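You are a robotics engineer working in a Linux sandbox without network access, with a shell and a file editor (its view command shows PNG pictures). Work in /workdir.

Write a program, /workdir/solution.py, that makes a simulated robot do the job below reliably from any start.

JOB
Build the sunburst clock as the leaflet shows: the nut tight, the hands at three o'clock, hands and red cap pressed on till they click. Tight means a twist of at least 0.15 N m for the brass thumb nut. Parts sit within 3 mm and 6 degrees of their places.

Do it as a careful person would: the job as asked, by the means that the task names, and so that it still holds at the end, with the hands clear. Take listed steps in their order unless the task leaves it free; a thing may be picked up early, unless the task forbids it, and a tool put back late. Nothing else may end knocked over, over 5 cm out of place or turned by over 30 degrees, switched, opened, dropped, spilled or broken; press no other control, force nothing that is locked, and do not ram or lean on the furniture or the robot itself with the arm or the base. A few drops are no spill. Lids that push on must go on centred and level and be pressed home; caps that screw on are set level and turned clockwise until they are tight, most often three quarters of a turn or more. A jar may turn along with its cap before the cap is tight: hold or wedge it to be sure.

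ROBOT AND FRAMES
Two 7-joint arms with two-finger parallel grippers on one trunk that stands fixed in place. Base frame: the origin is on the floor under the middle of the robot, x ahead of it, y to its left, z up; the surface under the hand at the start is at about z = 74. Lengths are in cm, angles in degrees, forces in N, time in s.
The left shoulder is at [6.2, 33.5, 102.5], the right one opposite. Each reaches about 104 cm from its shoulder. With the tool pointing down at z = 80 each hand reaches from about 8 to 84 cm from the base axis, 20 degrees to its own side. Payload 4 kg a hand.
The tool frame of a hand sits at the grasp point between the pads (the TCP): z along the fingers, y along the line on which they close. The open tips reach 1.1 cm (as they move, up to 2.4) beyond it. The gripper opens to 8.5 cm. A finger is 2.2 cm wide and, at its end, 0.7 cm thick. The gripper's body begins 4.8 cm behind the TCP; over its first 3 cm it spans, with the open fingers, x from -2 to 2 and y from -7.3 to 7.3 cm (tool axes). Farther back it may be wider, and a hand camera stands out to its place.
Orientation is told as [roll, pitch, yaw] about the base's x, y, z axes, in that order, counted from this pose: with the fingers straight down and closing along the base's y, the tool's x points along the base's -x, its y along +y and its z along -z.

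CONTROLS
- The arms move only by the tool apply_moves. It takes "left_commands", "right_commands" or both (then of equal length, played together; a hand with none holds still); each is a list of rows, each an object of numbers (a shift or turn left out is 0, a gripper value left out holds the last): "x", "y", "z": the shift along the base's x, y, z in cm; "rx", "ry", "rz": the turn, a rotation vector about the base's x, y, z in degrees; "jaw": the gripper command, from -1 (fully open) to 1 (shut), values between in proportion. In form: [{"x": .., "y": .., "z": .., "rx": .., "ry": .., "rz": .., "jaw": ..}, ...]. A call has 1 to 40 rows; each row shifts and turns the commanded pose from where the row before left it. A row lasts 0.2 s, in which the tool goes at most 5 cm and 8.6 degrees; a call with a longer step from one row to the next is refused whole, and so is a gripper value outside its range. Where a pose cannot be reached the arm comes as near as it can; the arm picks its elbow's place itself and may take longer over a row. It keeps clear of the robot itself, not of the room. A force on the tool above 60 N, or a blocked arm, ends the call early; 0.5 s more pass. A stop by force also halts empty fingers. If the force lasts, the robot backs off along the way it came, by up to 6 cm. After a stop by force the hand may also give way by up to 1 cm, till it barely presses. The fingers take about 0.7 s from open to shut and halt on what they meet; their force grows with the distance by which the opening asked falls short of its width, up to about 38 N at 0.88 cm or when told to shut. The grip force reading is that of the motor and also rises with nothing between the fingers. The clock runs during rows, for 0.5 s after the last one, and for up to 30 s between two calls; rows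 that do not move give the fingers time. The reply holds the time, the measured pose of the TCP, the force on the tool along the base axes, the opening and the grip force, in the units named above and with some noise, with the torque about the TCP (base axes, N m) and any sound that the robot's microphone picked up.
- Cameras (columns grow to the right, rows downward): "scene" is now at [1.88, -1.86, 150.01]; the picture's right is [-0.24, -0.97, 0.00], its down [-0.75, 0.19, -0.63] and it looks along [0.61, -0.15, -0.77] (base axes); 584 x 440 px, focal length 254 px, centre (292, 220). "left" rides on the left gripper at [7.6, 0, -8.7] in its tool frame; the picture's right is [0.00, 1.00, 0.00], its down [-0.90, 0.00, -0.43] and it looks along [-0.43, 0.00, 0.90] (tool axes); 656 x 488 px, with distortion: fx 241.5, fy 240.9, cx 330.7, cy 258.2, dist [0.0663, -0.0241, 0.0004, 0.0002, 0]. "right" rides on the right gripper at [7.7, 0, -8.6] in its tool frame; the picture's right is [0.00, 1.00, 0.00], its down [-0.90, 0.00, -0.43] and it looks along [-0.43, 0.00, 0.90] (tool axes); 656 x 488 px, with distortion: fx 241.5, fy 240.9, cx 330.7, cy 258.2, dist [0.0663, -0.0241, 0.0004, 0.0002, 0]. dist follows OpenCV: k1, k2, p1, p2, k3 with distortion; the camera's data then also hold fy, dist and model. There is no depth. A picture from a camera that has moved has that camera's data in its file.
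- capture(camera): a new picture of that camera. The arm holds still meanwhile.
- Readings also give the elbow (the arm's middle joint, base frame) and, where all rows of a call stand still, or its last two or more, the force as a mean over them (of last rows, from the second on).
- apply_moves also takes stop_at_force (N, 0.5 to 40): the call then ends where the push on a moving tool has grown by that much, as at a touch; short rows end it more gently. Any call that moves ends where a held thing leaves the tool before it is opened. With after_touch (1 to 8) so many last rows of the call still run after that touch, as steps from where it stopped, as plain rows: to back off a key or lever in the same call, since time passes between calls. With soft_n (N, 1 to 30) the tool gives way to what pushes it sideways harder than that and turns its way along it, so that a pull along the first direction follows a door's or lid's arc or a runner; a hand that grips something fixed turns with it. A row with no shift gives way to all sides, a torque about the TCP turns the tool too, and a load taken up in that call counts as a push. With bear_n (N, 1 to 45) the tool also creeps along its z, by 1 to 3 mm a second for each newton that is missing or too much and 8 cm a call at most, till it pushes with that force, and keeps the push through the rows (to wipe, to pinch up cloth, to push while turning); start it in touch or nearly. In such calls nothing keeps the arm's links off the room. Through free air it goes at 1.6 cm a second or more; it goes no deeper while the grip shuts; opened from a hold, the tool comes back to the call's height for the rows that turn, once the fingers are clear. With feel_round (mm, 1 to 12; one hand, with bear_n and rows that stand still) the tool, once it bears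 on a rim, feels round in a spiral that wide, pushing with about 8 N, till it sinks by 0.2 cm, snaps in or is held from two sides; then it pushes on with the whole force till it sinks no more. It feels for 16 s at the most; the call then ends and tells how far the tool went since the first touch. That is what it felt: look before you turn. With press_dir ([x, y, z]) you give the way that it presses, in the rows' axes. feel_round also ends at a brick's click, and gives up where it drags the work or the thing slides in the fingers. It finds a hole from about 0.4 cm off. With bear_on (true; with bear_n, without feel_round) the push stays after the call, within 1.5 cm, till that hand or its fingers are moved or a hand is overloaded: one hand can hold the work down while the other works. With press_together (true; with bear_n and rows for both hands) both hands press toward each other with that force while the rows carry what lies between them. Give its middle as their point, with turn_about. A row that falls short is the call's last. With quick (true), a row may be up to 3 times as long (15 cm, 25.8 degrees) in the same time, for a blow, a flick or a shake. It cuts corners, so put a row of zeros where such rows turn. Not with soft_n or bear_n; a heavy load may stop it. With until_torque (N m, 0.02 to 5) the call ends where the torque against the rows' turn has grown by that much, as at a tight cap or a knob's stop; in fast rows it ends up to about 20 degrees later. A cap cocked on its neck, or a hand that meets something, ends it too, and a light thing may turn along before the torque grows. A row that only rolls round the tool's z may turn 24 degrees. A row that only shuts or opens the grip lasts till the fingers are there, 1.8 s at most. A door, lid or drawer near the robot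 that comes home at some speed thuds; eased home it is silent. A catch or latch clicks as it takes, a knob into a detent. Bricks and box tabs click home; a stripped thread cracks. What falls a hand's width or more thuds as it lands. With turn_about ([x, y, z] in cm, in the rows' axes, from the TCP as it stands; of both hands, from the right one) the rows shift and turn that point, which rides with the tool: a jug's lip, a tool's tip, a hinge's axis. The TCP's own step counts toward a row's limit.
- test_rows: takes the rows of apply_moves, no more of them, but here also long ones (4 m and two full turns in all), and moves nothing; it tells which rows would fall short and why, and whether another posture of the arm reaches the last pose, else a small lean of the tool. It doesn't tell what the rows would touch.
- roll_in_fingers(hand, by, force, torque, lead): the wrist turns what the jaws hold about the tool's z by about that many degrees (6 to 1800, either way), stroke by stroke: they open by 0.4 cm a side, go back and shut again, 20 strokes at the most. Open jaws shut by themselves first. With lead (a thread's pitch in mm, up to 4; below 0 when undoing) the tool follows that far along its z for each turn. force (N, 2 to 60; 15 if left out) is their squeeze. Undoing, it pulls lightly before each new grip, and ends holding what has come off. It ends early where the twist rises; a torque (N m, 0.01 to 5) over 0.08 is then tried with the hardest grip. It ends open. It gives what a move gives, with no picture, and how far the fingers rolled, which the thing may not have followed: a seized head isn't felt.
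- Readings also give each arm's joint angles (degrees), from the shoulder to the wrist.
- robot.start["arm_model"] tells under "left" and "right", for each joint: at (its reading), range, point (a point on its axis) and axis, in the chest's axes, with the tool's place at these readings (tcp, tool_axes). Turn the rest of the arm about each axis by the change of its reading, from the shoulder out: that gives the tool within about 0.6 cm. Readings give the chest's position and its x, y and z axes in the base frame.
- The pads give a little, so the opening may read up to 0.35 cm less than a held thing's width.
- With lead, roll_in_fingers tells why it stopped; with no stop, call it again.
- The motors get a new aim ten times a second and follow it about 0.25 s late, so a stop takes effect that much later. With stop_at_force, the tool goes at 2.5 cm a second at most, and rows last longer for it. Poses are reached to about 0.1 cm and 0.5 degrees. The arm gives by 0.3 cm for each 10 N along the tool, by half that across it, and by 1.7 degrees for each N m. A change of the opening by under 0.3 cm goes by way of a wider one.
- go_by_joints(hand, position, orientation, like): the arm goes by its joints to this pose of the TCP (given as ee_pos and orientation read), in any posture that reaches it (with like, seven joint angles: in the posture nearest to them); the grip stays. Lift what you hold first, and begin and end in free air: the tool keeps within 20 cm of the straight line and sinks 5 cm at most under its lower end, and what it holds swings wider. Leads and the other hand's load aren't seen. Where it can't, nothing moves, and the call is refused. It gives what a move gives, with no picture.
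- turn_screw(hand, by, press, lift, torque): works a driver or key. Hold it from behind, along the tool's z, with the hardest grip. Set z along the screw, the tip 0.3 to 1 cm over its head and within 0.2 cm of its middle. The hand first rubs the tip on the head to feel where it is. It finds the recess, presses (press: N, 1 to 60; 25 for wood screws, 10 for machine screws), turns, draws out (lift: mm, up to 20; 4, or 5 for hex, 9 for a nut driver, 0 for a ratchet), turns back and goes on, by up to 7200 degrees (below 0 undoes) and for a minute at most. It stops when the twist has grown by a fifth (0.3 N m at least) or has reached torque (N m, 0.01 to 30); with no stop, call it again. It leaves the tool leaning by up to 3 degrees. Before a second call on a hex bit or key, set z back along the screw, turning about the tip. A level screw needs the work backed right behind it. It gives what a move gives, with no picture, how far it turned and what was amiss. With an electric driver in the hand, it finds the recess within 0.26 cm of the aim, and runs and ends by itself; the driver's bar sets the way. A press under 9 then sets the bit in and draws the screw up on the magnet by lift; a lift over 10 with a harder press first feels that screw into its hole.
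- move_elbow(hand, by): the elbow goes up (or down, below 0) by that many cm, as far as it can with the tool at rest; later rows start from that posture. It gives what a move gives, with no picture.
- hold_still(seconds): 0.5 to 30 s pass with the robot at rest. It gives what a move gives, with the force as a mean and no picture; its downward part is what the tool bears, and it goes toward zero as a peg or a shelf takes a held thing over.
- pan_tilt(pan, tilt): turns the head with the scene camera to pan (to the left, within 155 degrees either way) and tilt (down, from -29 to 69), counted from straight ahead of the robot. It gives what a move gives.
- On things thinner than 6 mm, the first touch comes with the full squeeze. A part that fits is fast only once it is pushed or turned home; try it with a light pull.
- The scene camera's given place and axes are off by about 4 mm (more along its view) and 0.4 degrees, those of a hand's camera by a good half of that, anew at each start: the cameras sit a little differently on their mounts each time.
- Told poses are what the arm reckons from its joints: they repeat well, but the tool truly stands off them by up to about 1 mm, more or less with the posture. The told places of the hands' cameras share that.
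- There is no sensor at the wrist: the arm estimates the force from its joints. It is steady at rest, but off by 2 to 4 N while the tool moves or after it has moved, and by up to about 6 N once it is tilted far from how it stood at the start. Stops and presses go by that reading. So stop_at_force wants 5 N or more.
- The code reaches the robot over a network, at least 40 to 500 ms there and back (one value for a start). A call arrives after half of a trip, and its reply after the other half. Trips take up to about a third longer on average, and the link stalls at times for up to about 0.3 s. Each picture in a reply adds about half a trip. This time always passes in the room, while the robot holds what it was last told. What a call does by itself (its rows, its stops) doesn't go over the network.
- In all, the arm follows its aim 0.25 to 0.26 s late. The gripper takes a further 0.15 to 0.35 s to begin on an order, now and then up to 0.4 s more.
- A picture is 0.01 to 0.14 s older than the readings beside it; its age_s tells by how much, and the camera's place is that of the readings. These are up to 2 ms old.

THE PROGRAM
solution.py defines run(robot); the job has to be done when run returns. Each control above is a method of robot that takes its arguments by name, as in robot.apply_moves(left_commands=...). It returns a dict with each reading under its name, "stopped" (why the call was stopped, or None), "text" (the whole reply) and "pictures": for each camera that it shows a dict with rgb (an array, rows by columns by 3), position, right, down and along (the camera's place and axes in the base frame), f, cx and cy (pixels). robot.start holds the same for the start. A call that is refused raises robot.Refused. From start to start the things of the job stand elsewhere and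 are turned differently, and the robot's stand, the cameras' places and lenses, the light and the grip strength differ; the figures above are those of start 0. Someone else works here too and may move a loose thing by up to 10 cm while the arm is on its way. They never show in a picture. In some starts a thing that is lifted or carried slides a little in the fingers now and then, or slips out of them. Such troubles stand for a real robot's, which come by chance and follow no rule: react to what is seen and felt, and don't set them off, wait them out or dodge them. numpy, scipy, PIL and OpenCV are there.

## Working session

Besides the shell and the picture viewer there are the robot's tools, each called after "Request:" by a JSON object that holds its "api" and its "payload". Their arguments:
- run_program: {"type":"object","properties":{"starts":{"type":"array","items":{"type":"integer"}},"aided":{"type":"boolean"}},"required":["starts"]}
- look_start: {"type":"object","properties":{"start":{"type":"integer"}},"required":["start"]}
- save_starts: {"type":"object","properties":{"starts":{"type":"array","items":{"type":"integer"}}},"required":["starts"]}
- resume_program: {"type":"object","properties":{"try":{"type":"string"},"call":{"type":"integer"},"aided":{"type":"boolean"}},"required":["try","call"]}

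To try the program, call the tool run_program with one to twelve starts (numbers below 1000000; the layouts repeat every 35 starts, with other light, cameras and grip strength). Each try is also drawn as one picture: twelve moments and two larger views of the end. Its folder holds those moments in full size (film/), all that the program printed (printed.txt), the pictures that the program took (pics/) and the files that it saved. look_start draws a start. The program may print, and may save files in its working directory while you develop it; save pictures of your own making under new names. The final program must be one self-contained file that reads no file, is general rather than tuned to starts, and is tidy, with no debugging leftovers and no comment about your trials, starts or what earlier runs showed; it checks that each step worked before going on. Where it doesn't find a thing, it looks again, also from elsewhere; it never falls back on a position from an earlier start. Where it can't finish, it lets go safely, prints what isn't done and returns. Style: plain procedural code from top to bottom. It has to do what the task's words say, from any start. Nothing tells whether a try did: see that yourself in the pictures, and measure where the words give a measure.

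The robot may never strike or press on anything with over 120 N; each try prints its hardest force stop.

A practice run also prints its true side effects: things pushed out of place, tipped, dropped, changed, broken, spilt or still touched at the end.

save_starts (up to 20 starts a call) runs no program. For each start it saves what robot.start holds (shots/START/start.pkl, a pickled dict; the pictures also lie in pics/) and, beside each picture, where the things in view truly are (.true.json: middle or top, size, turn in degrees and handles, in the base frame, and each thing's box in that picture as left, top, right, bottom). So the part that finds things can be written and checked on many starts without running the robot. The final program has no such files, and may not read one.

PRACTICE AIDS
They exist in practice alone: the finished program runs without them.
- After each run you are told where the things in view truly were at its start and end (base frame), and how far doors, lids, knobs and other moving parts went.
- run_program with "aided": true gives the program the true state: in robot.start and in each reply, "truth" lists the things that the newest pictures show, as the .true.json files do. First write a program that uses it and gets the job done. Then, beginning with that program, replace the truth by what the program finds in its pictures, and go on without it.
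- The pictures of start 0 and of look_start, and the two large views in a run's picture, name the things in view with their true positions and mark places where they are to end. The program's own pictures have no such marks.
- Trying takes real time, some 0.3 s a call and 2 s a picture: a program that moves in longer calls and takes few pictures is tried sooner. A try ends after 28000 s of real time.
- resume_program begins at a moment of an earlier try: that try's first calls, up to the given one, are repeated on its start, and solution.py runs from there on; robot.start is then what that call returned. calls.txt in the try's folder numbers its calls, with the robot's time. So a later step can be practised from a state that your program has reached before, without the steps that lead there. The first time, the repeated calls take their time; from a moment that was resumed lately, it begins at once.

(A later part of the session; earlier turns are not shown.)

```bash
cd /workdir; cut -c1-260 runs/006_start3/printed.txt
```

```text
go left [55 40 86] [0, 0, 0] -> [54.97, 39.98, 86.06] [0.1, 0.1, -0.1] [10.5, 38.4, 30.0, 92.9, -22.2, 54.9, -152.8] None [] t 2.1
mv {} 1 [54.92, 39.98, 86.07] [0.0, 0.0, -0.1] [-1.3, 0.0, -0.1] [0.12, -0.28, -0.07] 8.5 0.0 None 3.3
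mv {} 1 [54.92, 39.99, 86.06] [0.0, 0.0, -0.1] [-1.4, 0.1, 0.1] [0.13, -0.27, -0.1] 8.5 0.1 None 4.5
mv {} 1 [54.92, 39.98, 86.06] [0.0, 0.0, -0.1] [-1.2, 0.1, 0.4] [0.13, -0.22, -0.13] 8.5 0.0 None 5.5
mv {'x': 0.02} 1 [55.03, 40.05, 86.04] [0.0, 0.0, -0.1] [-1.3, 0.0, 0.3] [0.07, -0.29, -0.05] 8.5 0.0 None 6.7
mv {'x': 0.02} 1 [55.02, 40.05, 86.03] [0.0, 0.0, -0.1] [-1.6, 0.0, 0.3] [0.08, -0.29, -0.04] 8.5 0.1 None 7.8
mv {'x': 0.02} 1 [55.02, 40.05, 86.04] [0.0, 0.0, -0.1] [-1.6, -0.2, 0.6] [0.11, -0.28, 0.02] 8.5 0.0 None 9.0
mv {'x': 0.02} 1 [55.1, 39.95, 86.04] [0.0, 0.0, -0.1] [-0.8, 0.2, 0.3] [0.05, -0.19, -0.05] 8.5 0.0 None 10.1
mv {'x': 0.02} 1 [55.09, 39.96, 86.02] [0.0, 0.0, -0.1] [-0.7, 0.3, 0.6] [-0.02, -0.16, -0.05] 8.5 0.0 None 11.2
mv {'x': -0.02} 1 [55.09, 39.96, 86.03] [0.0, 0.0, -0.1] [-0.7, 0.1, 0.8] [0.01, -0.15, -0.04] 8.5 0.1 None 12.3
mv {'x': -0.02} 1 [55.09, 39.96, 86.02] [0.0, 0.0, -0.1] [-0.8, 0.2, 0.7] [0.0, -0.14, -0.02] 8.5 0.0 None 13.4
mv {'x': -0.02} 1 [55.09, 39.96, 86.02] [0.0, 0.0, -0.1] [-0.5, 0.2, 0.6] [0.01, -0.07, -0.05] 8.5 0.1 None 14.6
mv {'x': -0.02} 1 [55.0, 40.06, 86.02] [0.0, 0.0, -0.1] [-0.4, -1.0, 0.7] [0.24, -0.06, -0.08] 8.5 0.0 None 15.8
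mv {'x': -0.02} 1 [55.01, 40.05, 86.02] [0.0, 0.0, -0.1] [-0.1, -1.2, 0.7] [0.24, -0.03, -0.04] 8.5 0.0 None 17.0
mv {'y': 0.1} 1 [54.95, 40.1, 86.0] [0.0, 0.0, -0.1] [-0.3, -1.1, 0.6] [0.23, -0.07, -0.06] 8.5 0.0 None 18.1
mv {'y': 0.1} 1 [55.03, 40.21, 86.04] [0.0, 0.0, -0.1] [-0.7, -1.4, 0.3] [0.24, -0.21, -0.04] 8.5 0.0 None 19.2
mv {'y': 0.1} 1 [54.95, 40.3, 86.0] [0.0, 0.0, -0.1] [-0.4, -0.9, 0.4] [0.23, -0.17, -0.12] 8.5 0.0 None 20.4
mv {'y': 0.1} 1 [55.0, 40.42, 86.05] [0.0, 0.0, -0.1] [-0.8, -1.3, 0.3] [0.14, -0.12, -0.1] 8.5 0.1 None 21.6
mv {'z': -0.5} 1 [55.02, 40.39, 85.47] [0.0, 0.0, -0.1] [0.4, -1.3, 0.5] [0.21, 0.03, -0.04] 8.5 0.1 None 22.7
mv {'z': -0.5} 1 [54.99, 40.39, 85.04] [0.0, 0.0, -0.1] [0.1, 0.1, 0.9] [-0.02, -0.02, 0.02] 8.5 0.2 None 23.9
mv {'z': -0.5} 1 [55.0, 40.37, 84.47] [0.0, 0.0, -0.1] [-0.1, 0.7, -0.3] [0.08, -0.01, -0.03] 8.5 0.0 None 25.0
mv {'z': -0.5} 1 [55.02, 40.47, 84.05] [0.0, 0.0, -0.1] [-0.7, -0.2, 1.1] [0.06, -0.15, -0.11] 8.5 0.0 None 26.2
mv {'rx': 0.2} 1 [55.01, 40.45, 84.06] [0.0, 0.0, -0.1] [-0.7, -0.1, 0.9] [0.09, -0.15, -0.03] 8.5 0.0 None 27.3
mv {'rx': 0.2} 1 [55.01, 40.45, 84.06] [0.0, 0.0, -0.1] [-1.0, 0.0, 1.1] [0.13, -0.15, -0.05] 8.5 0.1 None 28.6
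mv {'rx': 0.2} 1 [54.99, 40.39, 83.94] [0.6, -0.1, -0.1] [-1.0, 0.6, 0.0] [0.06, -0.09, -0.22] 8.5 0.2 None 29.6
mv {'z': 2} 1 [54.95, 40.46, 86.01] [0.7, -0.2, -0.1] [-1.3, 0.5, -0.4] [0.06, -0.21, -0.16] 8.5 0.0 None 30.8
mv {'z': -2} 1 [54.94, 40.37, 83.96] [0.6, -0.1, 0.0] [0.1, 0.7, 1.1] [0.0, 0.03, -0.04] 8.5 0.0 None 31.9
mv {'z': 2} 1 [54.91, 40.43, 86.04] [0.7, -0.2, -0.1] [1.1, 1.0, -2.4] [-0.09, 0.14, -0.16] 8.5 0.1 None 33.1
mv {'z': -2} 1 [54.95, 40.42, 84.02] [0.6, -0.1, 0.0] [0.0, 0.5, 0.4] [-0.06, 0.01, -0.04] 8.5 0.1 None 34.2
mv {'z': 2} 3 [54.97, 40.44, 85.99] [0.7, -0.1, -0.1] [0.1, 0.6, -0.5] [0.0, -0.02, -0.11] 8.5 0.1 None 35.8
mv {'z': -2} 3 [54.95, 40.37, 84.03] [0.7, -0.1, -0.1] [0.6, 0.1, -1.8] [0.1, 0.02, -0.08] 8.5 0.1 None 37.3
mv {'z': 2} 3 [54.95, 40.42, 86.0] [0.6, -0.2, -0.1] [-1.2, 0.7, -0.9] [0.02, -0.17, -0.1] 8.5 0.1 None 38.9
mv {'z': -2} 3 [54.98, 40.38, 84.01] [0.7, -0.1, -0.1] [-0.8, 0.2, 2.2] [0.06, -0.11, -0.1] 8.5 0.1 None 40.5
mv {'z': -0.1} 20 [54.97, 40.41, 82.04] [0.7, -0.1, -0.1] [-1.5, 1.7, 3.5] [-0.07, -0.32, -0.01] 8.5 0.1 None 45.4
mv {'z': 0.1} 20 [54.98, 40.41, 84.0] [0.7, -0.2, -0.1] [-0.4, 0.0, -0.4] [0.05, -0.04, -0.08] 8.5 0.1 None 50.4
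mv {'z': -0.1} 20 [54.97, 40.4, 82.0] [0.7, -0.1, -0.1] [-0.6, 0.9, 0.8] [-0.03, -0.08, -0.03] 8.5 0.2 None 55.3
mv {'z': 0.1} 20 [54.99, 40.41, 83.98] [0.7, -0.1, -0.1] [-1.3, -1.3, 0.2] [0.26, -0.15, -0.08] 8.5 0.0 None 60.2
go left [54.9  59.95 82.  ] [0, 0, 9] -> [54.91, 59.83, 82.06] [-0.3, 0.0, 9.1] [-13.0, 48.6, 29.5, 80.5, -26.2, 57.9, -140.9] None [] t 62.9
go left [54.9  59.95 77.85] [0, 0, 9] -> [54.95, 60.06, 77.79] [0.2, 0.1, 9.1] [-13.4, 52.3, 28.5, 81.9, -27.9, 52.9, -139.6] None [] t 65.0
sun before [47.44 58.92 86.61] [ 0.4227  0.0705 -0.9035] [('gold sunburst', [62.8, 61.2, 75.7], 9.0, 0), ('marble clock face', [65.8, 20.7, 75.7], 29.0, 0)]
mv {'jaw': 1} 1 [54.91, 60.14, 77.85] [0.1, 0.2, 9.1] [-1.8, 0.5, 1.2] [0.01, -0.32, -0.01] 1.6 43.8 None 67.3
sun gripped [47.45 58.92 86.64] [ 0.4227  0.069  -0.9036] [('gold sunburst', [62.8, 61.4, 75.7], 9.0, 0), ('marble clock face', [65.8, 20.7, 75.7], 29.0, 0)]
mv {'z': 0.5} 6 [54.89, 60.06, 80.71] [0.2, 0.2, 9.1] [-2.1, -0.4, -0.9] [0.09, -0.29, 0.03] 1.6 43.5 None 70.8
sun lifted [47.42 58.82 89.5 ] [ 0.4222  0.0703 -0.9037] [('gold sunburst', [62.8, 61.3, 78.5], 9.0, 0), ('marble clock face', [65.8, 20.7, 75.7], 29.0, 0)]
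[-2.0, -0.3, -0.4] [0.18, -0.28, 0.0]
sun lifted later [47.42 58.82 89.5 ] [ 0.4223  0.0703 -0.9037] [('gold sunburst', [62.8, 61.3, 78.5], 9.0, 0), ('marble clock face', [65.8, 20.7, 75.7], 29.0, 0)]
mv {'z': -0.5} 6 [54.85, 60.12, 77.85] [0.1, 0.1, 9.2] [-0.3, 2.6, 3.1] [-0.31, -0.16, -0.07] 1.6 43.9 None 80.3
mv {'jaw': 0.3} 1 [54.83, 60.12, 77.74] [0.1, 0.1, 9.2] [-1.6, 1.8, 1.6] [-0.03, -0.21, -0.04] 2.96 0.1 None 81.9
sun released [47.36 58.9  86.55] [ 0.424   0.0697 -0.903 ] [('gold sunburst', [62.7, 61.3, 75.7], 9.0, 0), ('marble clock face', [65.8, 20.7, 75.7], 29.0, 0)]
go left [54.9  59.95 82.  ] [0, 0, 9] -> [54.9, 59.91, 82.01] [0.2, -0.1, 8.6] [-12.4, 48.7, 30.3, 80.9, -26.5, 57.4, -140.2] None [] t 84.0
go left [54.9  59.95 82.  ] [0, 0, -81] -> [54.94, 59.93, 82.0] [-0.1, 0.3, -80.8] [-24.7, 46.4, 7.4, 79.9, -6.3, 54.1, -65.7] None [] t 87.3
go left [54.9  59.95 77.85] [0, 0, -81] -> [54.85, 59.89, 77.79] [-0.1, -0.3, -81.2] [-25.3, 50.0, 6.8, 81.4, -7.2, 49.2, -64.4] None [] t 88.7
sun before [53.65 67.45 86.55] [ 0.0657 -0.4303 -0.9003] [('gold sunburst', [62.7, 61.3, 75.7], 9.0, 0), ('marble clock face', [65.8, 20.7, 75.7], 29.0, 0)]
mv {'jaw': 1} 1 [54.83, 59.91, 77.85] [0.0, -0.3, -81.2] [-0.8, 1.0, -1.1] [-0.03, -0.27, 0.01] 1.6 44.0 None 91.1
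sun gripped [53.65 67.45 86.58] [ 0.0665 -0.4301 -0.9003] [('gold sunburst', [62.6, 61.3, 75.7], 9.0, 0), ('marble clock face', [65.8, 20.7, 75.7], 29.0, 0)]
mv {'z': 0.5} 6 [54.85, 59.93, 80.86] [-0.2, -0.3, -81.1] [-1.1, -0.1, 0.0] [0.1, -0.06, -0.12] 1.6 43.9 None 93.9
sun lifted [53.73 67.47 89.6 ] [ 0.0652 -0.4302 -0.9004] [('gold sunburst', [62.6, 61.3, 78.7], 9.0, 0), ('marble clock face', [65.8, 20.7, 75.7], 29.0, 0)]
[-1.1, 0.1, 0.4] [0.08, -0.06, -0.02]
sun lifted later [53.72 67.47 89.58] [ 0.0651 -0.4303 -0.9004] [('gold sunburst', [62.6, 61.3, 78.6], 9.0, 0), ('marble clock face', [65.8, 20.7, 75.7], 29.0, 0)]
mv {'z': -0.5} 6 [54.86, 59.95, 77.88] [-0.1, -0.3, -81.1] [-0.8, -1.2, -0.1] [0.28, -0.11, -0.07] 1.6 43.5 None 103.4
mv {'jaw': 0.3} 1 [54.87, 59.95, 77.88] [0.0, -0.3, -81.1] [-0.8, -1.1, -0.2] [0.14, -0.12, -0.07] 2.96 0.1 None 104.9
sun released [53.69 67.49 86.6 ] [ 0.0665 -0.4297 -0.9005] [('gold sunburst', [62.6, 61.4, 75.7], 9.0, 0), ('marble clock face', [65.8, 20.7, 75.7], 29.0, 0)]
go left [54.9  59.95 82.  ] [0, 0, -81] -> [54.86, 59.95, 81.99] [0.0, 0.3, -81.1] [-25.0, 46.3, 7.0, 80.1, -5.9, 53.9, -65.6] None [] t 107.0
go left [54.9  59.95 82.  ] [0, 0, -171] -> [54.85, 59.92, 81.97] [0.0, -0.3, -170.9] [-38.0, 48.0, -16.7, 79.1, 15.2, 55.4, 8.8] None [] t 110.3
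go left [54.9  59.95 77.85] [0, 0, -171] -> [54.97, 59.98, 77.88] [-0.2, 0.0, -170.8] [-37.3, 51.3, -15.4, 80.8, 16.0, 49.9, 8.0] None [] t 111.7
sun before [62.4  61.17 86.63] [-0.4246 -0.0663 -0.903 ] [('gold sunburst', [62.6, 61.4, 75.7], 9.0, 0), ('marble clock face', [65.8, 20.7, 75.7], 29.0, 0)]
mv {'jaw': 1} 1 [54.94, 59.96, 77.86] [-0.2, 0.0, -170.8] [-0.2, 0.8, 1.2] [-0.03, -0.13, -0.06] 1.6 44.1 None 113.8
sun gripped [62.4  61.17 86.64] [-0.4241 -0.0658 -0.9032] [('gold sunburst', [62.7, 61.2, 75.7], 9.0, 0), ('marble clock face', [65.8, 20.7, 75.7], 29.0, 0)]
mv {'z': 0.5} 6 [54.98, 59.87, 80.89] [-0.2, 0.0, -170.8] [-0.1, 0.0, -0.1] [0.09, -0.04, -0.11] 1.6 43.4 None 116.7
sun lifted [62.44 61.12 89.63] [-0.4251 -0.0662 -0.9027] [('gold sunburst', [62.7, 61.2, 78.6], 9.0, 0), ('marble clock face', [65.8, 20.7, 75.7], 29.0, 0)]
[-0.4, 0.7, 0.8] [0.06, -0.12, -0.09]
sun lifted later [62.44 61.13 89.62] [-0.4253 -0.0663 -0.9027] [('gold sunburst', [62.7, 61.2, 78.6], 9.0, 0), ('marble clock face', [65.8, 20.7, 75.7], 29.0, 0)]
mv {'z': -0.5} 6 [54.93, 59.92, 77.85] [-0.2, 0.0, -170.8] [-0.2, 0.0, 1.2] [0.11, -0.03, -0.1] 1.6 43.8 None 126.0
mv {'jaw': 0.3} 1 [54.94, 59.91, 77.84] [-0.2, 0.1, -170.8] [-0.7, 0.4, 2.0] [0.08, -0.08, -0.1] 2.96 0.1 None 127.6
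sun released [62.39 61.11 86.64] [-0.4239 -0.0657 -0.9033] [('gold sunburst', [62.7, 61.2, 75.7], 9.0, 0), ('marble clock face', [65.8, 20.7, 75.7], 29.0, 0)]
go left [54.9  59.95 82.  ] [0, 0, -171] -> [54.86, 59.99, 82.0] [0.3, 0.2, -171.3] [-38.1, 47.7, -16.3, 79.5, 14.3, 54.7, 9.9] None [] t 129.7
go left [54.9  59.95 86.  ] [0, 0, -81] -> [54.91, 60.01, 86.01] [0.0, -0.1, -80.6] [-25.4, 43.3, 6.6, 77.7, -5.4, 59.4, -66.3] None [] t 133.3
go left [54.9  59.95 86.  ] [0, 0, 0] -> [54.89, 59.85, 85.97] [-0.2, 0.0, -0.3] [-14.4, 45.0, 26.9, 78.4, -21.5, 61.7, -135.0] None [] t 136.4
go left [61.08 18.03 82.  ] [0, 0, 29] -> [60.77, 19.09, 82.06] [-0.2, -0.1, 28.3] [48.4, 83.8, 102.5, 80.0, -86.1, 103.3, -175.5] None [] t 140.5
go left [61.08 18.03 77.85] [0, 0, 29] -> [60.75, 18.91, 81.46] [-0.2, 0.0, 27.8] [48.5, 84.2, 102.0, 80.2, -86.4, 102.7, -175.2] None [] t 141.6
face before [54.05 15.44 90.28] [ 0.3828  0.1977 -0.9024] [('gold sunburst', [62.7, 61.2, 75.7], 9.0, 0), ('marble clock face', [65.8, 20.7, 75.7], 29.0, 0)]
mv {'jaw': 1} 1 [60.72, 18.91, 81.5] [-0.2, 0.0, 27.8] [1.5, 0.0, 1.7] [0.07, 0.28, -0.05] 0.0 35.5 None 143.8
face gripped [54.01 15.44 90.28] [ 0.383   0.1975 -0.9024] [('gold sunburst', [62.7, 61.2, 75.7], 9.0, 0), ('marble clock face', [65.8, 20.7, 75.7], 29.0, 0)]
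mv {'z': 0.5} 6 [60.66, 18.79, 84.47] [-0.2, -0.1, 27.3] [-0.3, 0.7, 0.7] [0.04, -0.1, -0.18] 0.0 35.8 None 146.9
face lifted [53.9  15.36 93.24] [ 0.3861  0.1949 -0.9016] [('gold sunburst', [62.7, 61.2, 75.7], 9.0, 0), ('marble clock face', [65.8, 20.7, 75.7], 29.0, 0)]
[-0.4, 0.6, 0.3] [0.02, -0.13, -0.15]
face lifted later [53.9  15.36 93.23] [ 0.386   0.1951 -0.9016] [('gold sunburst', [62.7, 61.2, 75.7], 9.0, 0), ('marble clock face', [65.8, 20.7, 75.7], 29.0, 0)]
mv {'z': -0.5} 6 [60.78, 18.85, 81.53] [-0.2, 0.0, 27.8] [-1.2, -1.3, 2.1] [0.29, -0.05, -0.03] 0.0 36.0 None 156.3
mv {'jaw': 0.3} 1 [60.78, 18.88, 81.53] [-0.1, 0.0, 27.8] [-1.1, -1.4, 1.7] [0.26, -0.1, -0.04] 3.0 0.0 None 157.9
face released [54.04 15.41 90.3 ] [ 0.3829  0.1979 -0.9024] [('gold sunburst', [62.7, 61.2, 75.7], 9.0, 0), ('marble clock face', [65.8, 20.7, 75.7], 29.0, 0)]
go left [61.08 18.03 82.  ] [0, 0, 29] -> [60.78, 18.88, 81.54] [-0.1, 0.0, 27.8] [48.5, 84.2, 102.0, 80.1, -86.3, 102.8, -175.3] None [] t 159.6
go left [61.08 18.03 82.  ] [0, 0, -61] -> [60.95, 18.03, 81.98] [0.3, -0.2, -61.0] [49.6, 79.6, 95.7, 79.3, -81.0, 97.1, -88.3] None [] t 163.0
go left [61.08 18.03 77.85] [0, 0, -61] -> [61.05, 18.09, 77.83] [-0.1, -0.1, -60.8] [49.4, 83.1, 93.4, 80.0, -83.8, 94.6, -88.1] None [] t 164.5
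face before [57.37 24.73 86.62] [ 0.2096 -0.3784 -0.9016] [('gold sunburst', [62.7, 61.2, 75.7], 9.0, 0), ('marble clock face', [65.8, 20.7, 75.7], 29.0, 0)]
mv {'jaw': 1} 1 [61.06, 18.08, 77.86] [-0.1, -0.1, -60.8] [-1.5, 0.7, 1.7] [-0.02, -0.26, -0.14] 1.29 43.4 None 167.0
face gripped [57.37 24.73 86.63] [ 0.2095 -0.3785 -0.9016] [('gold sunburst', [62.7, 61.2, 75.7], 9.0, 0), ('marble clock face', [65.8, 20.7, 75.7], 29.0, 0)]
mv {'z': 0.5} 6 [61.04, 18.06, 80.89] [-0.1, -0.1, -60.8] [-1.5, 1.2, 0.1] [-0.02, -0.17, -0.14] 1.29 43.6 None 169.8
face lifted [57.33 24.69 89.63] [ 0.2098 -0.3786 -0.9015] [('gold sunburst', [62.7, 61.2, 75.7], 9.0, 0), ('marble clock face', [65.8, 20.7, 78.7], 29.0, 0)]
[-1.7, 1.2, -0.1] [-0.07, -0.28, -0.09]
face lifted later [57.33 24.69 89.62] [ 0.2097 -0.3785 -0.9016] [('gold sunburst', [62.7, 61.2, 75.7], 9.0, 0), ('marble clock face', [65.8, 20.7, 78.6], 29.0, 0)]
mv {'z': -0.5} 6 [61.11, 18.07, 77.83] [-0.1, 0.0, -60.8] [-1.9, 1.8, 3.4] [-0.15, -0.34, -0.05] 1.29 43.7 None 179.2
mv {'jaw': 0.3} 1 [61.1, 18.06, 77.83] [-0.1, 0.0, -60.8] [-2.0, 1.9, 2.4] [-0.2, -0.25, 0.02] 2.96 0.0 None 180.9
face released [57.44 24.69 86.64] [ 0.2088 -0.3775 -0.9022] [('gold sunburst', [62.7, 61.2, 75.7], 9.0, 0), ('marble clock face', [65.8, 20.7, 75.7], 29.0, 0)]
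go left [61.08 18.03 82.  ] [0, 0, -61] -> [60.99, 18.05, 82.05] [0.0, -0.1, -61.3] [49.3, 79.8, 96.1, 78.7, -81.1, 97.9, -88.1] None [] t 182.9
go left [61.08 18.03 82.  ] [0, 0, -151] -> [61.17, 18.05, 82.02] [-0.1, 0.1, -150.7] [49.2, 77.3, 92.0, 78.3, -77.8, 94.4, 0.4] None [] t 186.4
go left [61.08 18.03 77.85] [0, 0, -151] -> [61.09, 18.0, 77.86] [0.0, 0.1, -151.1] [49.6, 80.7, 89.9, 80.0, -80.8, 91.4, 1.6] None [] t 187.8
face before [67.66 21.67 86.64] [-0.375  -0.2073 -0.9036] [('gold sunburst', [62.7, 61.2, 75.7], 9.0, 0), ('marble clock face', [65.8, 20.7, 75.7], 29.0, 0)]
mv {'jaw': 1} 1 [61.06, 18.0, 77.86] [0.0, 0.1, -151.1] [-0.4, 2.7, 0.4] [-0.21, -0.08, -0.07] 1.29 43.4 None 190.1
face gripped [67.67 21.67 86.65] [-0.3749 -0.2075 -0.9036] [('gold sunburst', [62.7, 61.2, 75.7], 9.0, 0), ('marble clock face', [65.8, 20.7, 75.7], 29.0, 0)]
mv {'z': 0.5} 6 [61.06, 18.08, 80.83] [0.0, 0.1, -151.1] [-1.9, 1.4, -0.1] [-0.17, -0.25, -0.05] 1.29 43.5 None 192.9
face lifted [67.67 21.73 89.61] [-0.3753 -0.2075 -0.9034] [('gold sunburst', [62.7, 61.2, 75.7], 9.0, 0), ('marble clock face', [65.8, 20.7, 78.6], 29.0, 0)]
[-1.1, 1.5, 0.9] [-0.16, -0.19, -0.08]
face lifted later [67.67 21.73 89.6 ] [-0.3753 -0.2075 -0.9034] [('gold sunburst', [62.7, 61.2, 75.7], 9.0, 0), ('marble clock face', [65.8, 20.7, 78.6], 29.0, 0)]
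mv {'z': -0.5} 6 [61.08, 17.99, 77.85] [0.0, 0.1, -151.1] [-0.5, 0.3, 1.8] [-0.01, -0.01, 0.01] 1.29 44.1 None 202.2
mv {'jaw': 0.3} 1 [61.09, 18.01, 77.85] [0.0, 0.1, -151.1] [-0.7, 0.1, 1.5] [0.05, -0.08, 0.05] 2.96 0.0 None 203.8
face released [67.66 21.71 86.65] [-0.3754 -0.2075 -0.9034] [('gold sunburst', [62.7, 61.2, 75.7], 9.0, 0), ('marble clock face', [65.8, 20.7, 75.7], 29.0, 0)]
go left [61.08 18.03 82.  ] [0, 0, -151] -> [61.02, 18.02, 82.05] [0.0, 0.1, -151.1] [49.5, 77.1, 91.8, 78.7, -77.7, 94.1, 1.0] None [] t 205.8
go left [61.08 18.03 86.  ] [0, 0, -61] -> [61.08, 17.98, 85.93] [0.1, 0.1, -60.7] [49.0, 74.7, 94.9, 76.2, -76.0, 98.2, -90.5] None [] t 209.1
go left [61.08 18.03 86.  ] [0, 0, 0] -> [61.1, 18.09, 86.03] [0.1, -0.2, -0.2] [48.8, 76.8, 98.5, 76.3, -79.0, 101.0, -150.2] None [] t 211.6
```

```bash
cd /workdir; cat > dev/base2.py <<'E'
import numpy as np, cv2, pickle
from scipy.spatial.transform import Rotation as Rot
DOWN = np.diag([-1.0, 1.0, -1.0])
class S: pass
def rot_of(o):
    return Rot.from_euler('xyz', o, degrees=True).as_matrix() @ DOWN
def init(robot,h):
    S.robot=robot; S.r=robot.start; S.h=h; sync(); S.truth={}; upd(S.r)
def upd(r):
    for t in r.get('truth',[]): S.truth[t['name']]=t
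def sync():
    S.p=np.array(S.r[S.h+'_ee_pos']); S.R=rot_of(S.r[S.h+'_orientation']); y=S.r[S.h+'_orientation'][2]
    S.yaw=y if not hasattr(S,'yaw') else S.yaw+(y-S.yaw+180)%360-180
def show(tag):
    r=S.r;h=S.h
    known={h+'_'+k for k in ('ee_pos','orientation','force','moment','grip_width','gripper_force','joint angles','elbow')}
    extra={k:v for k,v in r.items() if k not in known and not k.startswith(('left_','right_','chest','head','left joints','right joints')) and k not in('text','truth','pictures','t') and v is not None}
    print(tag,r[h+'_ee_pos'],r[h+'_orientation'],'F',r[h+'_force'],'M',r[h+'_moment'],'w',r[h+'_grip_width'],r[h+'_gripper_force'],'q7',r[h+'_joint angles'][6],'t',r['t'],extra)
def send(rows,tag='',**k):
    S.r=S.robot.apply_moves(**{S.h+'_commands':rows},**k); upd(S.r); show(tag)
def go(p,yaw=None,step=4.0,jaw=None,**k):
    yaw=S.yaw if yaw is None else yaw
    p=np.array(p,float); n=max(1,int(np.ceil(max(np.linalg.norm(p-S.p)/step,abs(yaw-S.yaw)/8))))
    rows=[];R=S.R
    for i in range(1,n+1):
        R1=rot_of([0,0,S.yaw+(yaw-S.yaw)*i/n]); w=Rot.from_matrix(R1@R.T).as_rotvec(degrees=True); R=R1
        row=dict(zip(('x','y','z','rx','ry','rz'),map(float,np.r_[(p-S.p)/n,w])))
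        if jaw is not None: row['jaw']=jaw
        rows.append(row)
    S.p,S.R,S.yaw=p,R,yaw
    while rows:
        send(rows[:40],f'go {np.round(p,2)} {yaw:.0f}',**k); rows=rows[40:]
        if S.r['stopped']: sync(); break
def jaw(w): send([{'jaw':1-w/4.25}],'jaw')
def cap(tag,name=None):
    r=S.robot.capture(camera=S.h); upd(r)
    t=S.truth.get(name); print('PIC',tag,t and (t['centre'],t['yaw'],t['tilt']))
E
cat dev/base2.py > solution.py; cat >> solution.py <<'E'
def u(a): return np.array([np.cos(np.radians(a)),np.sin(np.radians(a))])
def yawfit(y): return (y+300)%360-300
def run(robot):
    init(robot,'left')
    M=np.array([62.5,40.0]); my=-90
    for name,rad,top,seat in (('gold sunburst',8.0,75.3,76.4),('marble clock face',5.4,75.3,76.9)):
        t=S.truth[name]; c=np.array(t['centre'][:2]); a=t['yaw']-90
        s=c+rad*u(a); g=yawfit(a)
        go([*S.p[:2],88]); go([*s,88],g,jaw=0.3); go([*s,77.85]); jaw(0); go([*s,85.5]); 
        e=M+rad*u(my-90); go([*e,85.5],yawfit(my-90)); cap('hover',name)
        go([*e,77.85+seat-74.8-0.1],step=0.25,stop_at_force=8); cap('down',name)
        jaw(2.8); go([*S.p[:2],86]); cap('after',name)
    for name,w,seat in (('purple spacer ring',3.2,77.4),('brass thumb nut',2.4,78.2)):
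        t=S.truth[name]; c=np.array(t['centre'][:2]); z=77.35
        go([*c,86],-90,jaw=1-(w+1.2)/4.25); go([*c,z]); jaw(0); cap('grip',name); go([*c,85.5]); go([*M,85.5]); cap('hover',name)
        go([*M,z+seat-74.8-0.1],step=0.25,stop_at_force=8); cap('down',name)
        if w>3: jaw(w+1); go([*S.p[:2],86]); cap('after',name)
E
```

```text
(no output)
```

Request:
{"api": "run_program", "payload": {"starts": [14], "aided": true}}

```text
start 14: the program ran to its end; ended at 87 s after 45 calls; force stops 0; side effects: clock nut is still touched; picture: runs/007_start14/film.png
truly, at the start (base frame, cm): gold sunburst middle [63.2, 62.5, 75.7], turned -156.0 degrees; marble clock face middle [67.3, 21.3, 75.7], turned 46.0 degrees; purple spacer ring middle [49.9, -0.1, 75.2], turned -150.0 degrees; brass thumb nut middle [62.6, 6.5, 75.2], turned -41.0 degrees; short hour hand middle [46.6, 30.2, 75.2], turned 104.0 degrees; long minute hand middle [47.6, 17.4, 75.2], turned -29.0 degrees; red shaft cap middle [50.8, 9.0, 75.4], turned -95.0 degrees; clock movement middle [62.5, 40.0, 78.3], turned -90.0 degrees; blue project board middle [60.5, 40.0, 75.0], turned -90.0 degrees
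truly, at the end (base frame, cm): gold sunburst middle [62.4, 40.1, 77.3], turned -91.0 degrees; marble clock face middle [62.5, 40.0, 77.8], turned -92.0 degrees; purple spacer ring middle [62.4, 40.0, 77.8], turned -149.0 degrees; brass thumb nut middle [62.5, 40.0, 79.4], turned -42.0 degrees; short hour hand middle [46.6, 30.2, 75.2], turned 104.0 degrees; long minute hand middle [47.6, 17.4, 75.2], turned -29.0 degrees; red shaft cap middle [50.8, 9.0, 75.4], turned -95.0 degrees; clock movement middle [62.5, 40.0, 78.3], turned -90.0 degrees; blue project board middle [60.5, 40.0, 75.0], turned -90.0 degrees; clock leaflet middle [93.2, 45.7, 87.3], turned -98.0 degrees
49.9 -0.1 86. ] -90 [49.74, -0.06, 85.81] [-0.1, 0.2, -89.9] F [0.1, 1.2, -1.2] M [-0.11, 0.16, 0.08] w 4.49 0.0 q7 -131.0 t 53.1 {}
go [49.9  -0.1  77.35] -90 [49.74, -0.06, 77.2] [-0.1, 0.0, -90.2] F [0.4, 1.0, 1.1] M [-0.35, 0.16, 0.09] w 4.49 0.0 q7 -132.8 t 54.5 {}
jaw [49.73, -0.03, 77.22] [-0.1, -0.1, -90.1] F [0.8, 1.1, 0.9] M [-0.35, 0.16, 0.11] w 3.2 30.8 q7 -132.8 t 56.4 {}
PIC grip ([49.7, -0.1, 75.2], -150.0, 0)
go [49.9 -0.1 85.5] -90 [49.73, -0.09, 85.4] [-0.1, -0.1, -90.1] F [-0.2, 2.2, -0.4] M [-0.24, -0.06, -0.08] w 3.2 30.9 q7 -131.5 t 58.2 {}
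go [62.5 40.  85.5] -90 [62.33, 40.08, 85.33] [-0.2, -0.2, -90.2] F [-0.2, 0.1, 1.6] M [-0.07, -0.04, 0.08] w 3.2 31.2 q7 -87.6 t 61.2 {}
PIC hover ([62.3, 40.1, 83.3], -150.0, 0)
go [62.5  40.   79.85] -90 [62.39, 40.11, 79.96] [0.1, 0.0, -90.1] F [-3.1, 0.3, 5.6] M [-0.35, -0.41, 0.23] w 3.2 31.2 q7 -87.9 t 67.1 {}
PIC down ([62.4, 40.0, 77.9], -150.0, 0)
jaw [62.39, 40.11, 79.97] [-0.1, -0.1, -90.1] F [-1.1, 0.4, 0.3] M [-0.29, -0.42, 0.22] w 4.19 0.1 q7 -87.9 t 69.3 {}
go [62.5 40.  86. ] -90 [62.31, 40.14, 85.78] [0.0, 0.0, -90.1] F [-0.4, 0.4, -0.6] M [-0.11, -0.06, 0.0] w 4.19 0.0 q7 -87.1 t 70.5 {}
PIC after ([62.4, 40.0, 77.8], -149.0, 0)
go [62.6  6.5 86. ] -90 [62.44, 6.56, 85.71] [-0.2, 0.1, -90.0] F [-0.3, 0.5, 0.2] M [-0.24, 0.05, -0.09] w 3.6 0.0 q7 -118.4 t 73.6 {}
go [62.6   6.5  77.35] -90 [62.43, 6.59, 77.12] [-0.2, -0.1, -90.0] F [-0.5, 0.6, 0.2] M [-0.22, -0.01, -0.05] w 3.6 0.0 q7 -118.2 t 75.0 {}
jaw [62.44, 6.61, 77.17] [-0.1, -0.1, -90.0] F [0.1, 0.8, 2.1] M [-0.12, -0.06, -0.1] w 2.38 30.6 q7 -118.3 t 76.6 {}
PIC grip ([62.5, 6.5, 75.3], -42.0, 1)
go [62.6  6.5 85.5] -90 [62.39, 6.62, 85.23] [-0.2, -0.1, -90.0] F [-0.5, 0.9, -0.4] M [-0.2, -0.14, 0.11] w 2.38 31.7 q7 -118.3 t 78.4 {}
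go [62.5 40.  85.5] -90 [62.29, 40.07, 85.27] [-0.2, -0.2, -90.1] F [-0.7, -0.4, 1.1] M [-0.11, -0.23, 0.08] w 2.38 30.9 q7 -87.5 t 81.0 {}
PIC hover ([62.4, 40.1, 83.4], -42.0, 0)
go [62.5  40.   80.65] -90 [62.45, 40.08, 81.3] [-0.1, -0.1, -90.0] F [0.4, 0.1, 1.1] M [-0.02, -0.03, 0.03] w 2.38 31.1 q7 -87.7 t 86.3 {'stopped': "stopped in row 20 (left hand): the force on the tool changed by as much as was asked; the commanded pose now lies on the row's line, as far along as the tool got", 'stopped in row 20 (left hand)': "the force on the tool changed by as much as was asked; the commanded pose now lies on the row's line, as far along as the tool got"}
PIC down ([62.5, 40.0, 79.4], -42.0, 0)
```

```bash
cd /workdir; cut -c1-260 runs/007_start14/printed.txt; tail -3 runs/007_start14/calls.txt
```

```text
go [44.98 48.12 88.  ] 0 [44.95, 48.15, 87.97] [0.0, 0.0, 0.1] F [-0.9, 1.0, 0.3] M [-0.23, -0.18, -0.02] w 8.51 0.1 q7 -130.6 t 2.0 {}
go [59.95 69.81 88.  ] -246 [59.87, 69.86, 88.08] [-0.1, -0.1, 113.7] F [-0.9, -0.6, -0.1] M [-0.11, -0.25, 0.01] w 2.97 0.1 q7 94.4 t 9.0 {}
go [59.95 69.81 77.85] -246 [59.88, 69.83, 77.93] [-0.1, -0.2, 113.9] F [-0.8, 0.7, 0.8] M [-0.24, -0.22, 0.07] w 2.97 0.2 q7 93.0 t 10.4 {}
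jaw [59.83, 69.81, 77.86] [-0.1, -0.2, 113.9] F [-0.8, 0.5, 0.2] M [-0.19, -0.18, 0.04] w 1.58 30.7 q7 93.0 t 11.8 {}
go [59.95 69.81 85.5 ] -246 [59.84, 69.79, 85.53] [0.0, -0.2, 113.8] F [0.4, 0.0, -0.3] M [-0.16, 0.17, 0.02] w 1.58 30.6 q7 93.9 t 13.0 {}
go [54.5 40.  85.5] -180 [54.34, 40.06, 85.55] [0.0, -0.1, 179.7] F [-0.3, 0.2, 0.8] M [-0.05, -0.22, 0.12] w 1.58 30.2 q7 8.8 t 15.8 {}
PIC hover ([62.4, 40.0, 83.3], -90.0, 0)
go [54.5  40.   79.35] -180 [54.37, 40.02, 79.35] [-0.1, 0.1, 179.6] F [-0.7, 0.6, 3.1] M [-0.04, -0.17, -0.04] w 1.58 30.9 q7 8.9 t 22.1 {}
PIC down ([62.4, 40.0, 77.3], -90.0, 1)
jaw [54.38, 40.02, 79.31] [-0.1, 0.1, -179.8] F [0.0, 0.3, 0.8] M [-0.06, -0.18, 0.01] w 2.87 0.0 q7 8.5 t 23.9 {}
go [54.5 40.  86. ] -180 [54.35, 40.01, 85.92] [-0.1, 0.2, -179.9] F [0.1, 0.2, -0.4] M [-0.02, -0.21, -0.02] w 2.87 0.1 q7 8.4 t 25.1 {}
PIC after ([62.4, 40.1, 77.3], -89.0, 0)
go [54.5 40.  88. ] -180 [54.37, 40.0, 87.95] [-0.1, 0.2, -179.9] F [-0.2, 0.4, 1.1] M [-0.17, -0.07, -0.24] w 2.87 0.0 q7 8.4 t 26.5 {}
go [71.18 17.55 88.  ] -44 [71.04, 17.52, 87.91] [0.2, 0.0, -44.1] F [0.5, 0.8, 1.0] M [-0.07, 0.08, 0.13] w 2.97 0.0 q7 -137.9 t 30.8 {}
go [71.18 17.55 77.85] -44 [70.99, 17.6, 77.73] [0.1, 0.1, -44.1] F [-1.5, 0.4, -0.3] M [-0.1, -0.3, -0.02] w 2.97 0.0 q7 -135.6 t 32.3 {}
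jaw [71.01, 17.57, 77.79] [0.2, 0.0, -44.2] F [-0.5, 0.0, -0.5] M [-0.08, -0.18, 0.0] w 1.29 30.8 q7 -135.6 t 33.9 {}
go [71.18 17.55 85.5 ] -44 [71.04, 17.62, 85.49] [0.2, 0.0, -44.1] F [-0.4, 0.6, -0.1] M [-0.24, -0.16, 0.02] w 1.29 30.4 q7 -137.2 t 35.1 {}
go [57.1 40.  85.5] -180 [56.89, 39.95, 85.45] [-0.1, 0.1, 179.7] F [-0.2, -0.3, 0.0] M [-0.05, -0.13, 0.05] w 1.29 30.7 q7 7.2 t 39.3 {}
PIC hover ([62.1, 39.9, 83.3], -90.0, 0)
go [57.1  40.   79.85] -180 [57.05, 40.04, 79.82] [-0.1, 0.4, 179.9] F [3.3, -0.1, 1.9] M [-0.02, -0.06, 0.03] w 1.29 30.8 q7 7.1 t 45.1 {}
PIC down ([62.3, 40.0, 78.0], -91.0, 4)
jaw [56.87, 40.04, 79.72] [0.1, -0.1, 179.9] F [-0.7, -0.1, 1.7] M [-0.12, 0.06, -0.03] w 2.77 0.0 q7 7.3 t 47.0 {}
go [57.1 40.  86. ] -180 [56.89, 40.06, 85.85] [0.2, 0.0, 179.9] F [-0.6, 0.1, 0.4] M [-0.05, -0.11, 0.0] w 2.77 0.0 q7 7.4 t 48.2 {}
PIC after ([62.5, 40.0, 77.8], -92.0, 0)
go [49.9 -0.1 86. ] -90 [49.74, -0.06, 85.81] [-0.1, 0.2, -89.9] F [0.1, 1.2, -1.2] M [-0.11, 0.16, 0.08] w 4.49 0.0 q7 -131.0 t 53.1 {}
go [49.9  -0.1  77.35] -90 [49.74, -0.06, 77.2] [-0.1, 0.0, -90.2] F [0.4, 1.0, 1.1] M [-0.35, 0.16, 0.09] w 4.49 0.0 q7 -132.8 t 54.5 {}
jaw [49.73, -0.03, 77.22] [-0.1, -0.1, -90.1] F [0.8, 1.1, 0.9] M [-0.35, 0.16, 0.11] w 3.2 30.8 q7 -132.8 t 56.4 {}
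PIC grip ([49.7, -0.1, 75.2], -150.0, 0)
go [49.9 -0.1 85.5] -90 [49.73, -0.09, 85.4] [-0.1, -0.1, -90.1] F [-0.2, 2.2, -0.4] M [-0.24, -0.06, -0.08] w 3.2 30.9 q7 -131.5 t 58.2 {}
go [62.5 40.  85.5] -90 [62.33, 40.08, 85.33] [-0.2, -0.2, -90.2] F [-0.2, 0.1, 1.6] M [-0.07, -0.04, 0.08] w 3.2 31.2 q7 -87.6 t 61.2 {}
PIC hover ([62.3, 40.1, 83.3], -150.0, 0)
go [62.5  40.   79.85] -90 [62.39, 40.11, 79.96] [0.1, 0.0, -90.1] F [-3.1, 0.3, 5.6] M [-0.35, -0.41, 0.23] w 3.2 31.2 q7 -87.9 t 67.1 {}
PIC down ([62.4, 40.0, 77.9], -150.0, 0)
jaw [62.39, 40.11, 79.97] [-0.1, -0.1, -90.1] F [-1.1, 0.4, 0.3] M [-0.29, -0.42, 0.22] w 4.19 0.1 q7 -87.9 t 69.3 {}
go [62.5 40.  86. ] -90 [62.31, 40.14, 85.78] [0.0, 0.0, -90.1] F [-0.4, 0.4, -0.6] M [-0.11, -0.06, 0.0] w 4.19 0.0 q7 -87.1 t 70.5 {}
PIC after ([62.4, 40.0, 77.8], -149.0, 0)
go [62.6  6.5 86. ] -90 [62.44, 6.56, 85.71] [-0.2, 0.1, -90.0] F [-0.3, 0.5, 0.2] M [-0.24, 0.05, -0.09] w 3.6 0.0 q7 -118.4 t 73.6 {}
go [62.6   6.5  77.35] -90 [62.43, 6.59, 77.12] [-0.2, -0.1, -90.0] F [-0.5, 0.6, 0.2] M [-0.22, -0.01, -0.05] w 3.6 0.0 q7 -118.2 t 75.0 {}
jaw [62.44, 6.61, 77.17] [-0.1, -0.1, -90.0] F [0.1, 0.8, 2.1] M [-0.12, -0.06, -0.1] w 2.38 30.6 q7 -118.3 t 76.6 {}
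PIC grip ([62.5, 6.5, 75.3], -42.0, 1)
go [62.6  6.5 85.5] -90 [62.39, 6.62, 85.23] [-0.2, -0.1, -90.0] F [-0.5, 0.9, -0.4] M [-0.2, -0.14, 0.11] w 2.38 31.7 q7 -118.3 t 78.4 {}
go [62.5 40.  85.5] -90 [62.29, 40.07, 85.27] [-0.2, -0.2, -90.1] F [-0.7, -0.4, 1.1] M [-0.11, -0.23, 0.08] w 2.38 30.9 q7 -87.5 t 81.0 {}
PIC hover ([62.4, 40.1, 83.4], -42.0, 0)
go [62.5  40.   80.65] -90 [62.45, 40.08, 81.3] [-0.1, -0.1, -90.0] F [0.4, 0.1, 1.1] M [-0.02, -0.03, 0.03] w 2.38 31.1 q7 -87.7 t 86.3 {'stopped': "stopped in row 20 (left hand): the force on the tool changed by as much as was asked; the commanded pose now l
PIC down ([62.5, 40.0, 79.4], -42.0, 0)
43 81.3 s capture
44 86.3 s apply_moves
45 86.6 s capture
```

```bash
cd /workdir; python3 - <<'E'
s=open('dev/base2.py').read()
s=s.replace("""    rows=[];R=S.R
""","""    rows=[];R=S.R;P=S.p.copy()
""").replace("w=Rot.from_matrix(R1@R.T).as_rotvec(degrees=True); R=R1","w=np.round(Rot.from_matrix(R1@R.T).as_rotvec(degrees=True),2); R=Rot.from_rotvec(w,degrees=True).as_matrix()@R; d=np.round(S.p+(p-S.p)*i/n-P,2); P=P+d").replace("np.r_[(p-S.p)/n,w]","np.r_[d,w]").replace("S.p,S.R,S.yaw=p,R,yaw","S.p,S.R,S.yaw=P,R,yaw")
s=s.replace("    sync(); S.truth","    sync(); S.truth")
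s=s.replace("S.robot=robot; S.r=robot.start; S.h=h; sync()","S.robot=robot; S.r=robot.start if h+'_ee_pos' in robot.start else robot.hold_still(seconds=0.5); S.h=h; sync()")
open('dev/base2.py','w').write(s)
E
cat dev/base2.py > solution.py; cat >> solution.py <<'E'
def run(robot):
    init(robot,'left'); name='brass thumb nut'
    cap('start',name)
    go([*S.p[:2],S.p[2]-0.1])
    for i in range(4):
        go(S.p,S.yaw-45); cap('turn',name)
    for i in range(8):
        S.r=robot.roll_in_fingers(hand='left',by=360,force=15,torque=0.2,lead=1.0); show('roll'); 
        if i==0: print(S.r['text'])
        cap('rolled',name)
        if 'twist' in S.r['text'] and 'rose' in S.r['text']: break
E
```

```text
(no output)
```

Request:
{"api": "resume_program", "payload": {"try": "007_start14", "call": 45, "aided": true}}

```text
start 14: the program ran to its end; ended at 289 s after 22 calls; force stops 0; side effects: none; picture: runs/008_start14/film.png
truly, at the start (base frame, cm): gold sunburst middle [63.2, 62.5, 75.7], turned -156.0 degrees; marble clock face middle [67.3, 21.3, 75.7], turned 46.0 degrees; purple spacer ring middle [49.9, -0.1, 75.2], turned -150.0 degrees; brass thumb nut middle [62.6, 6.5, 75.2], turned -41.0 degrees; short hour hand middle [46.6, 30.2, 75.2], turned 104.0 degrees; long minute hand middle [47.6, 17.4, 75.2], turned -29.0 degrees; red shaft cap middle [50.8, 9.0, 75.4], turned -95.0 degrees; clock movement middle [62.5, 40.0, 78.3], turned -90.0 degrees; blue project board middle [60.5, 40.0, 75.0], turned -90.0 degrees
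truly, at the end (base frame, cm): gold sunburst middle [62.4, 40.1, 77.3], turned -92.0 degrees; marble clock face middle [62.5, 40.1, 77.8], turned -93.0 degrees; purple spacer ring middle [62.4, 40.0, 77.8], turned -150.0 degrees; brass thumb nut middle [62.5, 40.0, 78.7], turned -55.0 degrees; short hour hand middle [46.6, 30.2, 75.2], turned 104.0 degrees; long minute hand middle [47.6, 17.4, 75.2], turned -29.0 degrees; red shaft cap middle [50.8, 9.0, 75.4], turned -95.0 degrees; clock movement middle [62.5, 40.0, 78.3], turned -89.0 degrees; blue project board middle [60.5, 40.0, 75.0], turned -90.0 degrees; clock leaflet middle [93.2, 45.7, 87.3], turned -98.0 degrees
34, 0.03] w 2.31 31.0 q7 -11.6 t 92.8 {}
PIC turn ([62.4, 40.0, 79.4], -132.0, 1)
go [62.46 40.08 81.22] -225 [62.46, 40.03, 81.32] [-0.1, 0.3, 134.6] F [3.3, -1.1, 2.0] M [0.01, -0.07, 0.1] w 2.31 31.0 q7 27.1 t 95.3 {}
PIC turn ([62.4, 40.1, 79.4], -178.0, 1)
go [62.46 40.08 81.22] -270 [62.42, 40.01, 81.26] [-0.2, 0.2, 90.0] F [2.0, -1.8, 0.5] M [-0.24, -0.16, 0.15] w 2.31 31.3 q7 66.3 t 97.7 {}
PIC turn ([62.4, 40.1, 79.4], 138.0, 0)
roll [62.41, 40.01, 81.21] [-0.3, -0.1, 89.6] F [-0.1, 0.8, 0.3] M [-0.25, 0.01, 0.01] w 3.56 0.0 q7 76.4 t 130.0 {'fingers rolled': 360.0, 'strokes': 4}
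t: 130.0
left_ee_pos: [62.41, 40.01, 81.21]
left_orientation: [-0.3, -0.1, 89.6]
left_force: [-0.1, 0.8, 0.3]
left_mean force: [0.22, 0.74, 0.21]
left_moment: [-0.25, 0.01, 0.01]
left_grip_width: 3.56
left_gripper_force: 0.0
left_joint angles: [-23.8, 52.7, -32.4, 77.1, 30.2, 58.5, 76.4]
left_elbow: [36.19, 47.01, 128.2]
right_ee_pos: [37.63, -0.67, 99.39]
right_orientation: [0.0, 0.0, -0.1]
right_force: [-0.4, -0.4, -1.0]
right_mean force: [-0.5, -0.4, -0.81]
right_moment: [0.17, -0.18, -0.01]
right_grip_width: 8.51
right_gripper_force: 0.0
right_joint angles: [45.2, 22.1, -0.4, 88.6, 0.1, 69.3, 134.3]
right_elbow: [17.48, -22.09, 141.51]
chest position: [-0.01, -0.0, 102.48]
chest axes: [[1.0, 0.0, 0.0], [0.0, 1.0, 0.0], [0.0, 0.0, 1.0]]
head pan, tilt: [34.7, 52.2]
fingers rolled: 360.0
strokes: 4
PIC rolled ([62.5, 40.0, 79.2], 137.0, 0)
roll [62.43, 39.96, 81.18] [-0.1, -0.3, 89.6] F [-1.2, 0.9, 0.2] M [-0.27, -0.1, 0.07] w 3.56 0.1 q7 80.4 t 162.6 {'fingers rolled': 360.0, 'strokes': 4}
PIC rolled ([62.5, 40.0, 79.1], 137.0, 0)
roll [62.45, 39.98, 81.09] [-0.2, -0.7, 89.6] F [-0.1, 0.0, 0.3] M [-0.12, -0.08, 0.04] w 3.56 0.1 q7 81.4 t 195.4 {'fingers rolled': 360.0, 'strokes': 4}
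PIC rolled ([62.5, 40.0, 79.0], 138.0, 0)
roll [62.5, 39.97, 80.95] [-0.7, -0.6, 89.2] F [-0.1, 0.3, -0.1] M [-0.14, 0.04, 0.04] w 3.56 0.0 q7 82.3 t 228.3 {'fingers rolled': 360.0, 'strokes': 4}
PIC rolled ([62.5, 40.0, 78.9], 137.0, 0)
roll [62.49, 39.95, 80.97] [-0.9, -1.0, 89.4] F [-0.1, 0.4, 0.7] M [-0.19, 0.15, 0.05] w 3.56 0.0 q7 81.9 t 261.2 {'fingers rolled': 360.0, 'strokes': 4}
PIC rolled ([62.5, 40.0, 78.7], 137.0, 0)
roll [62.44, 39.99, 81.06] [-1.3, -0.2, 138.3] F [-1.1, 0.5, 0.6] M [-0.22, -0.33, -0.13] w 3.56 0.1 q7 41.4 t 288.6 {'stopped': 'the twist at the wrist rose to the torque asked for', 'fingers rolled': 181.0, 'strokes': 4}
PIC rolled ([62.5, 40.0, 78.7], -55.0, 0)
```

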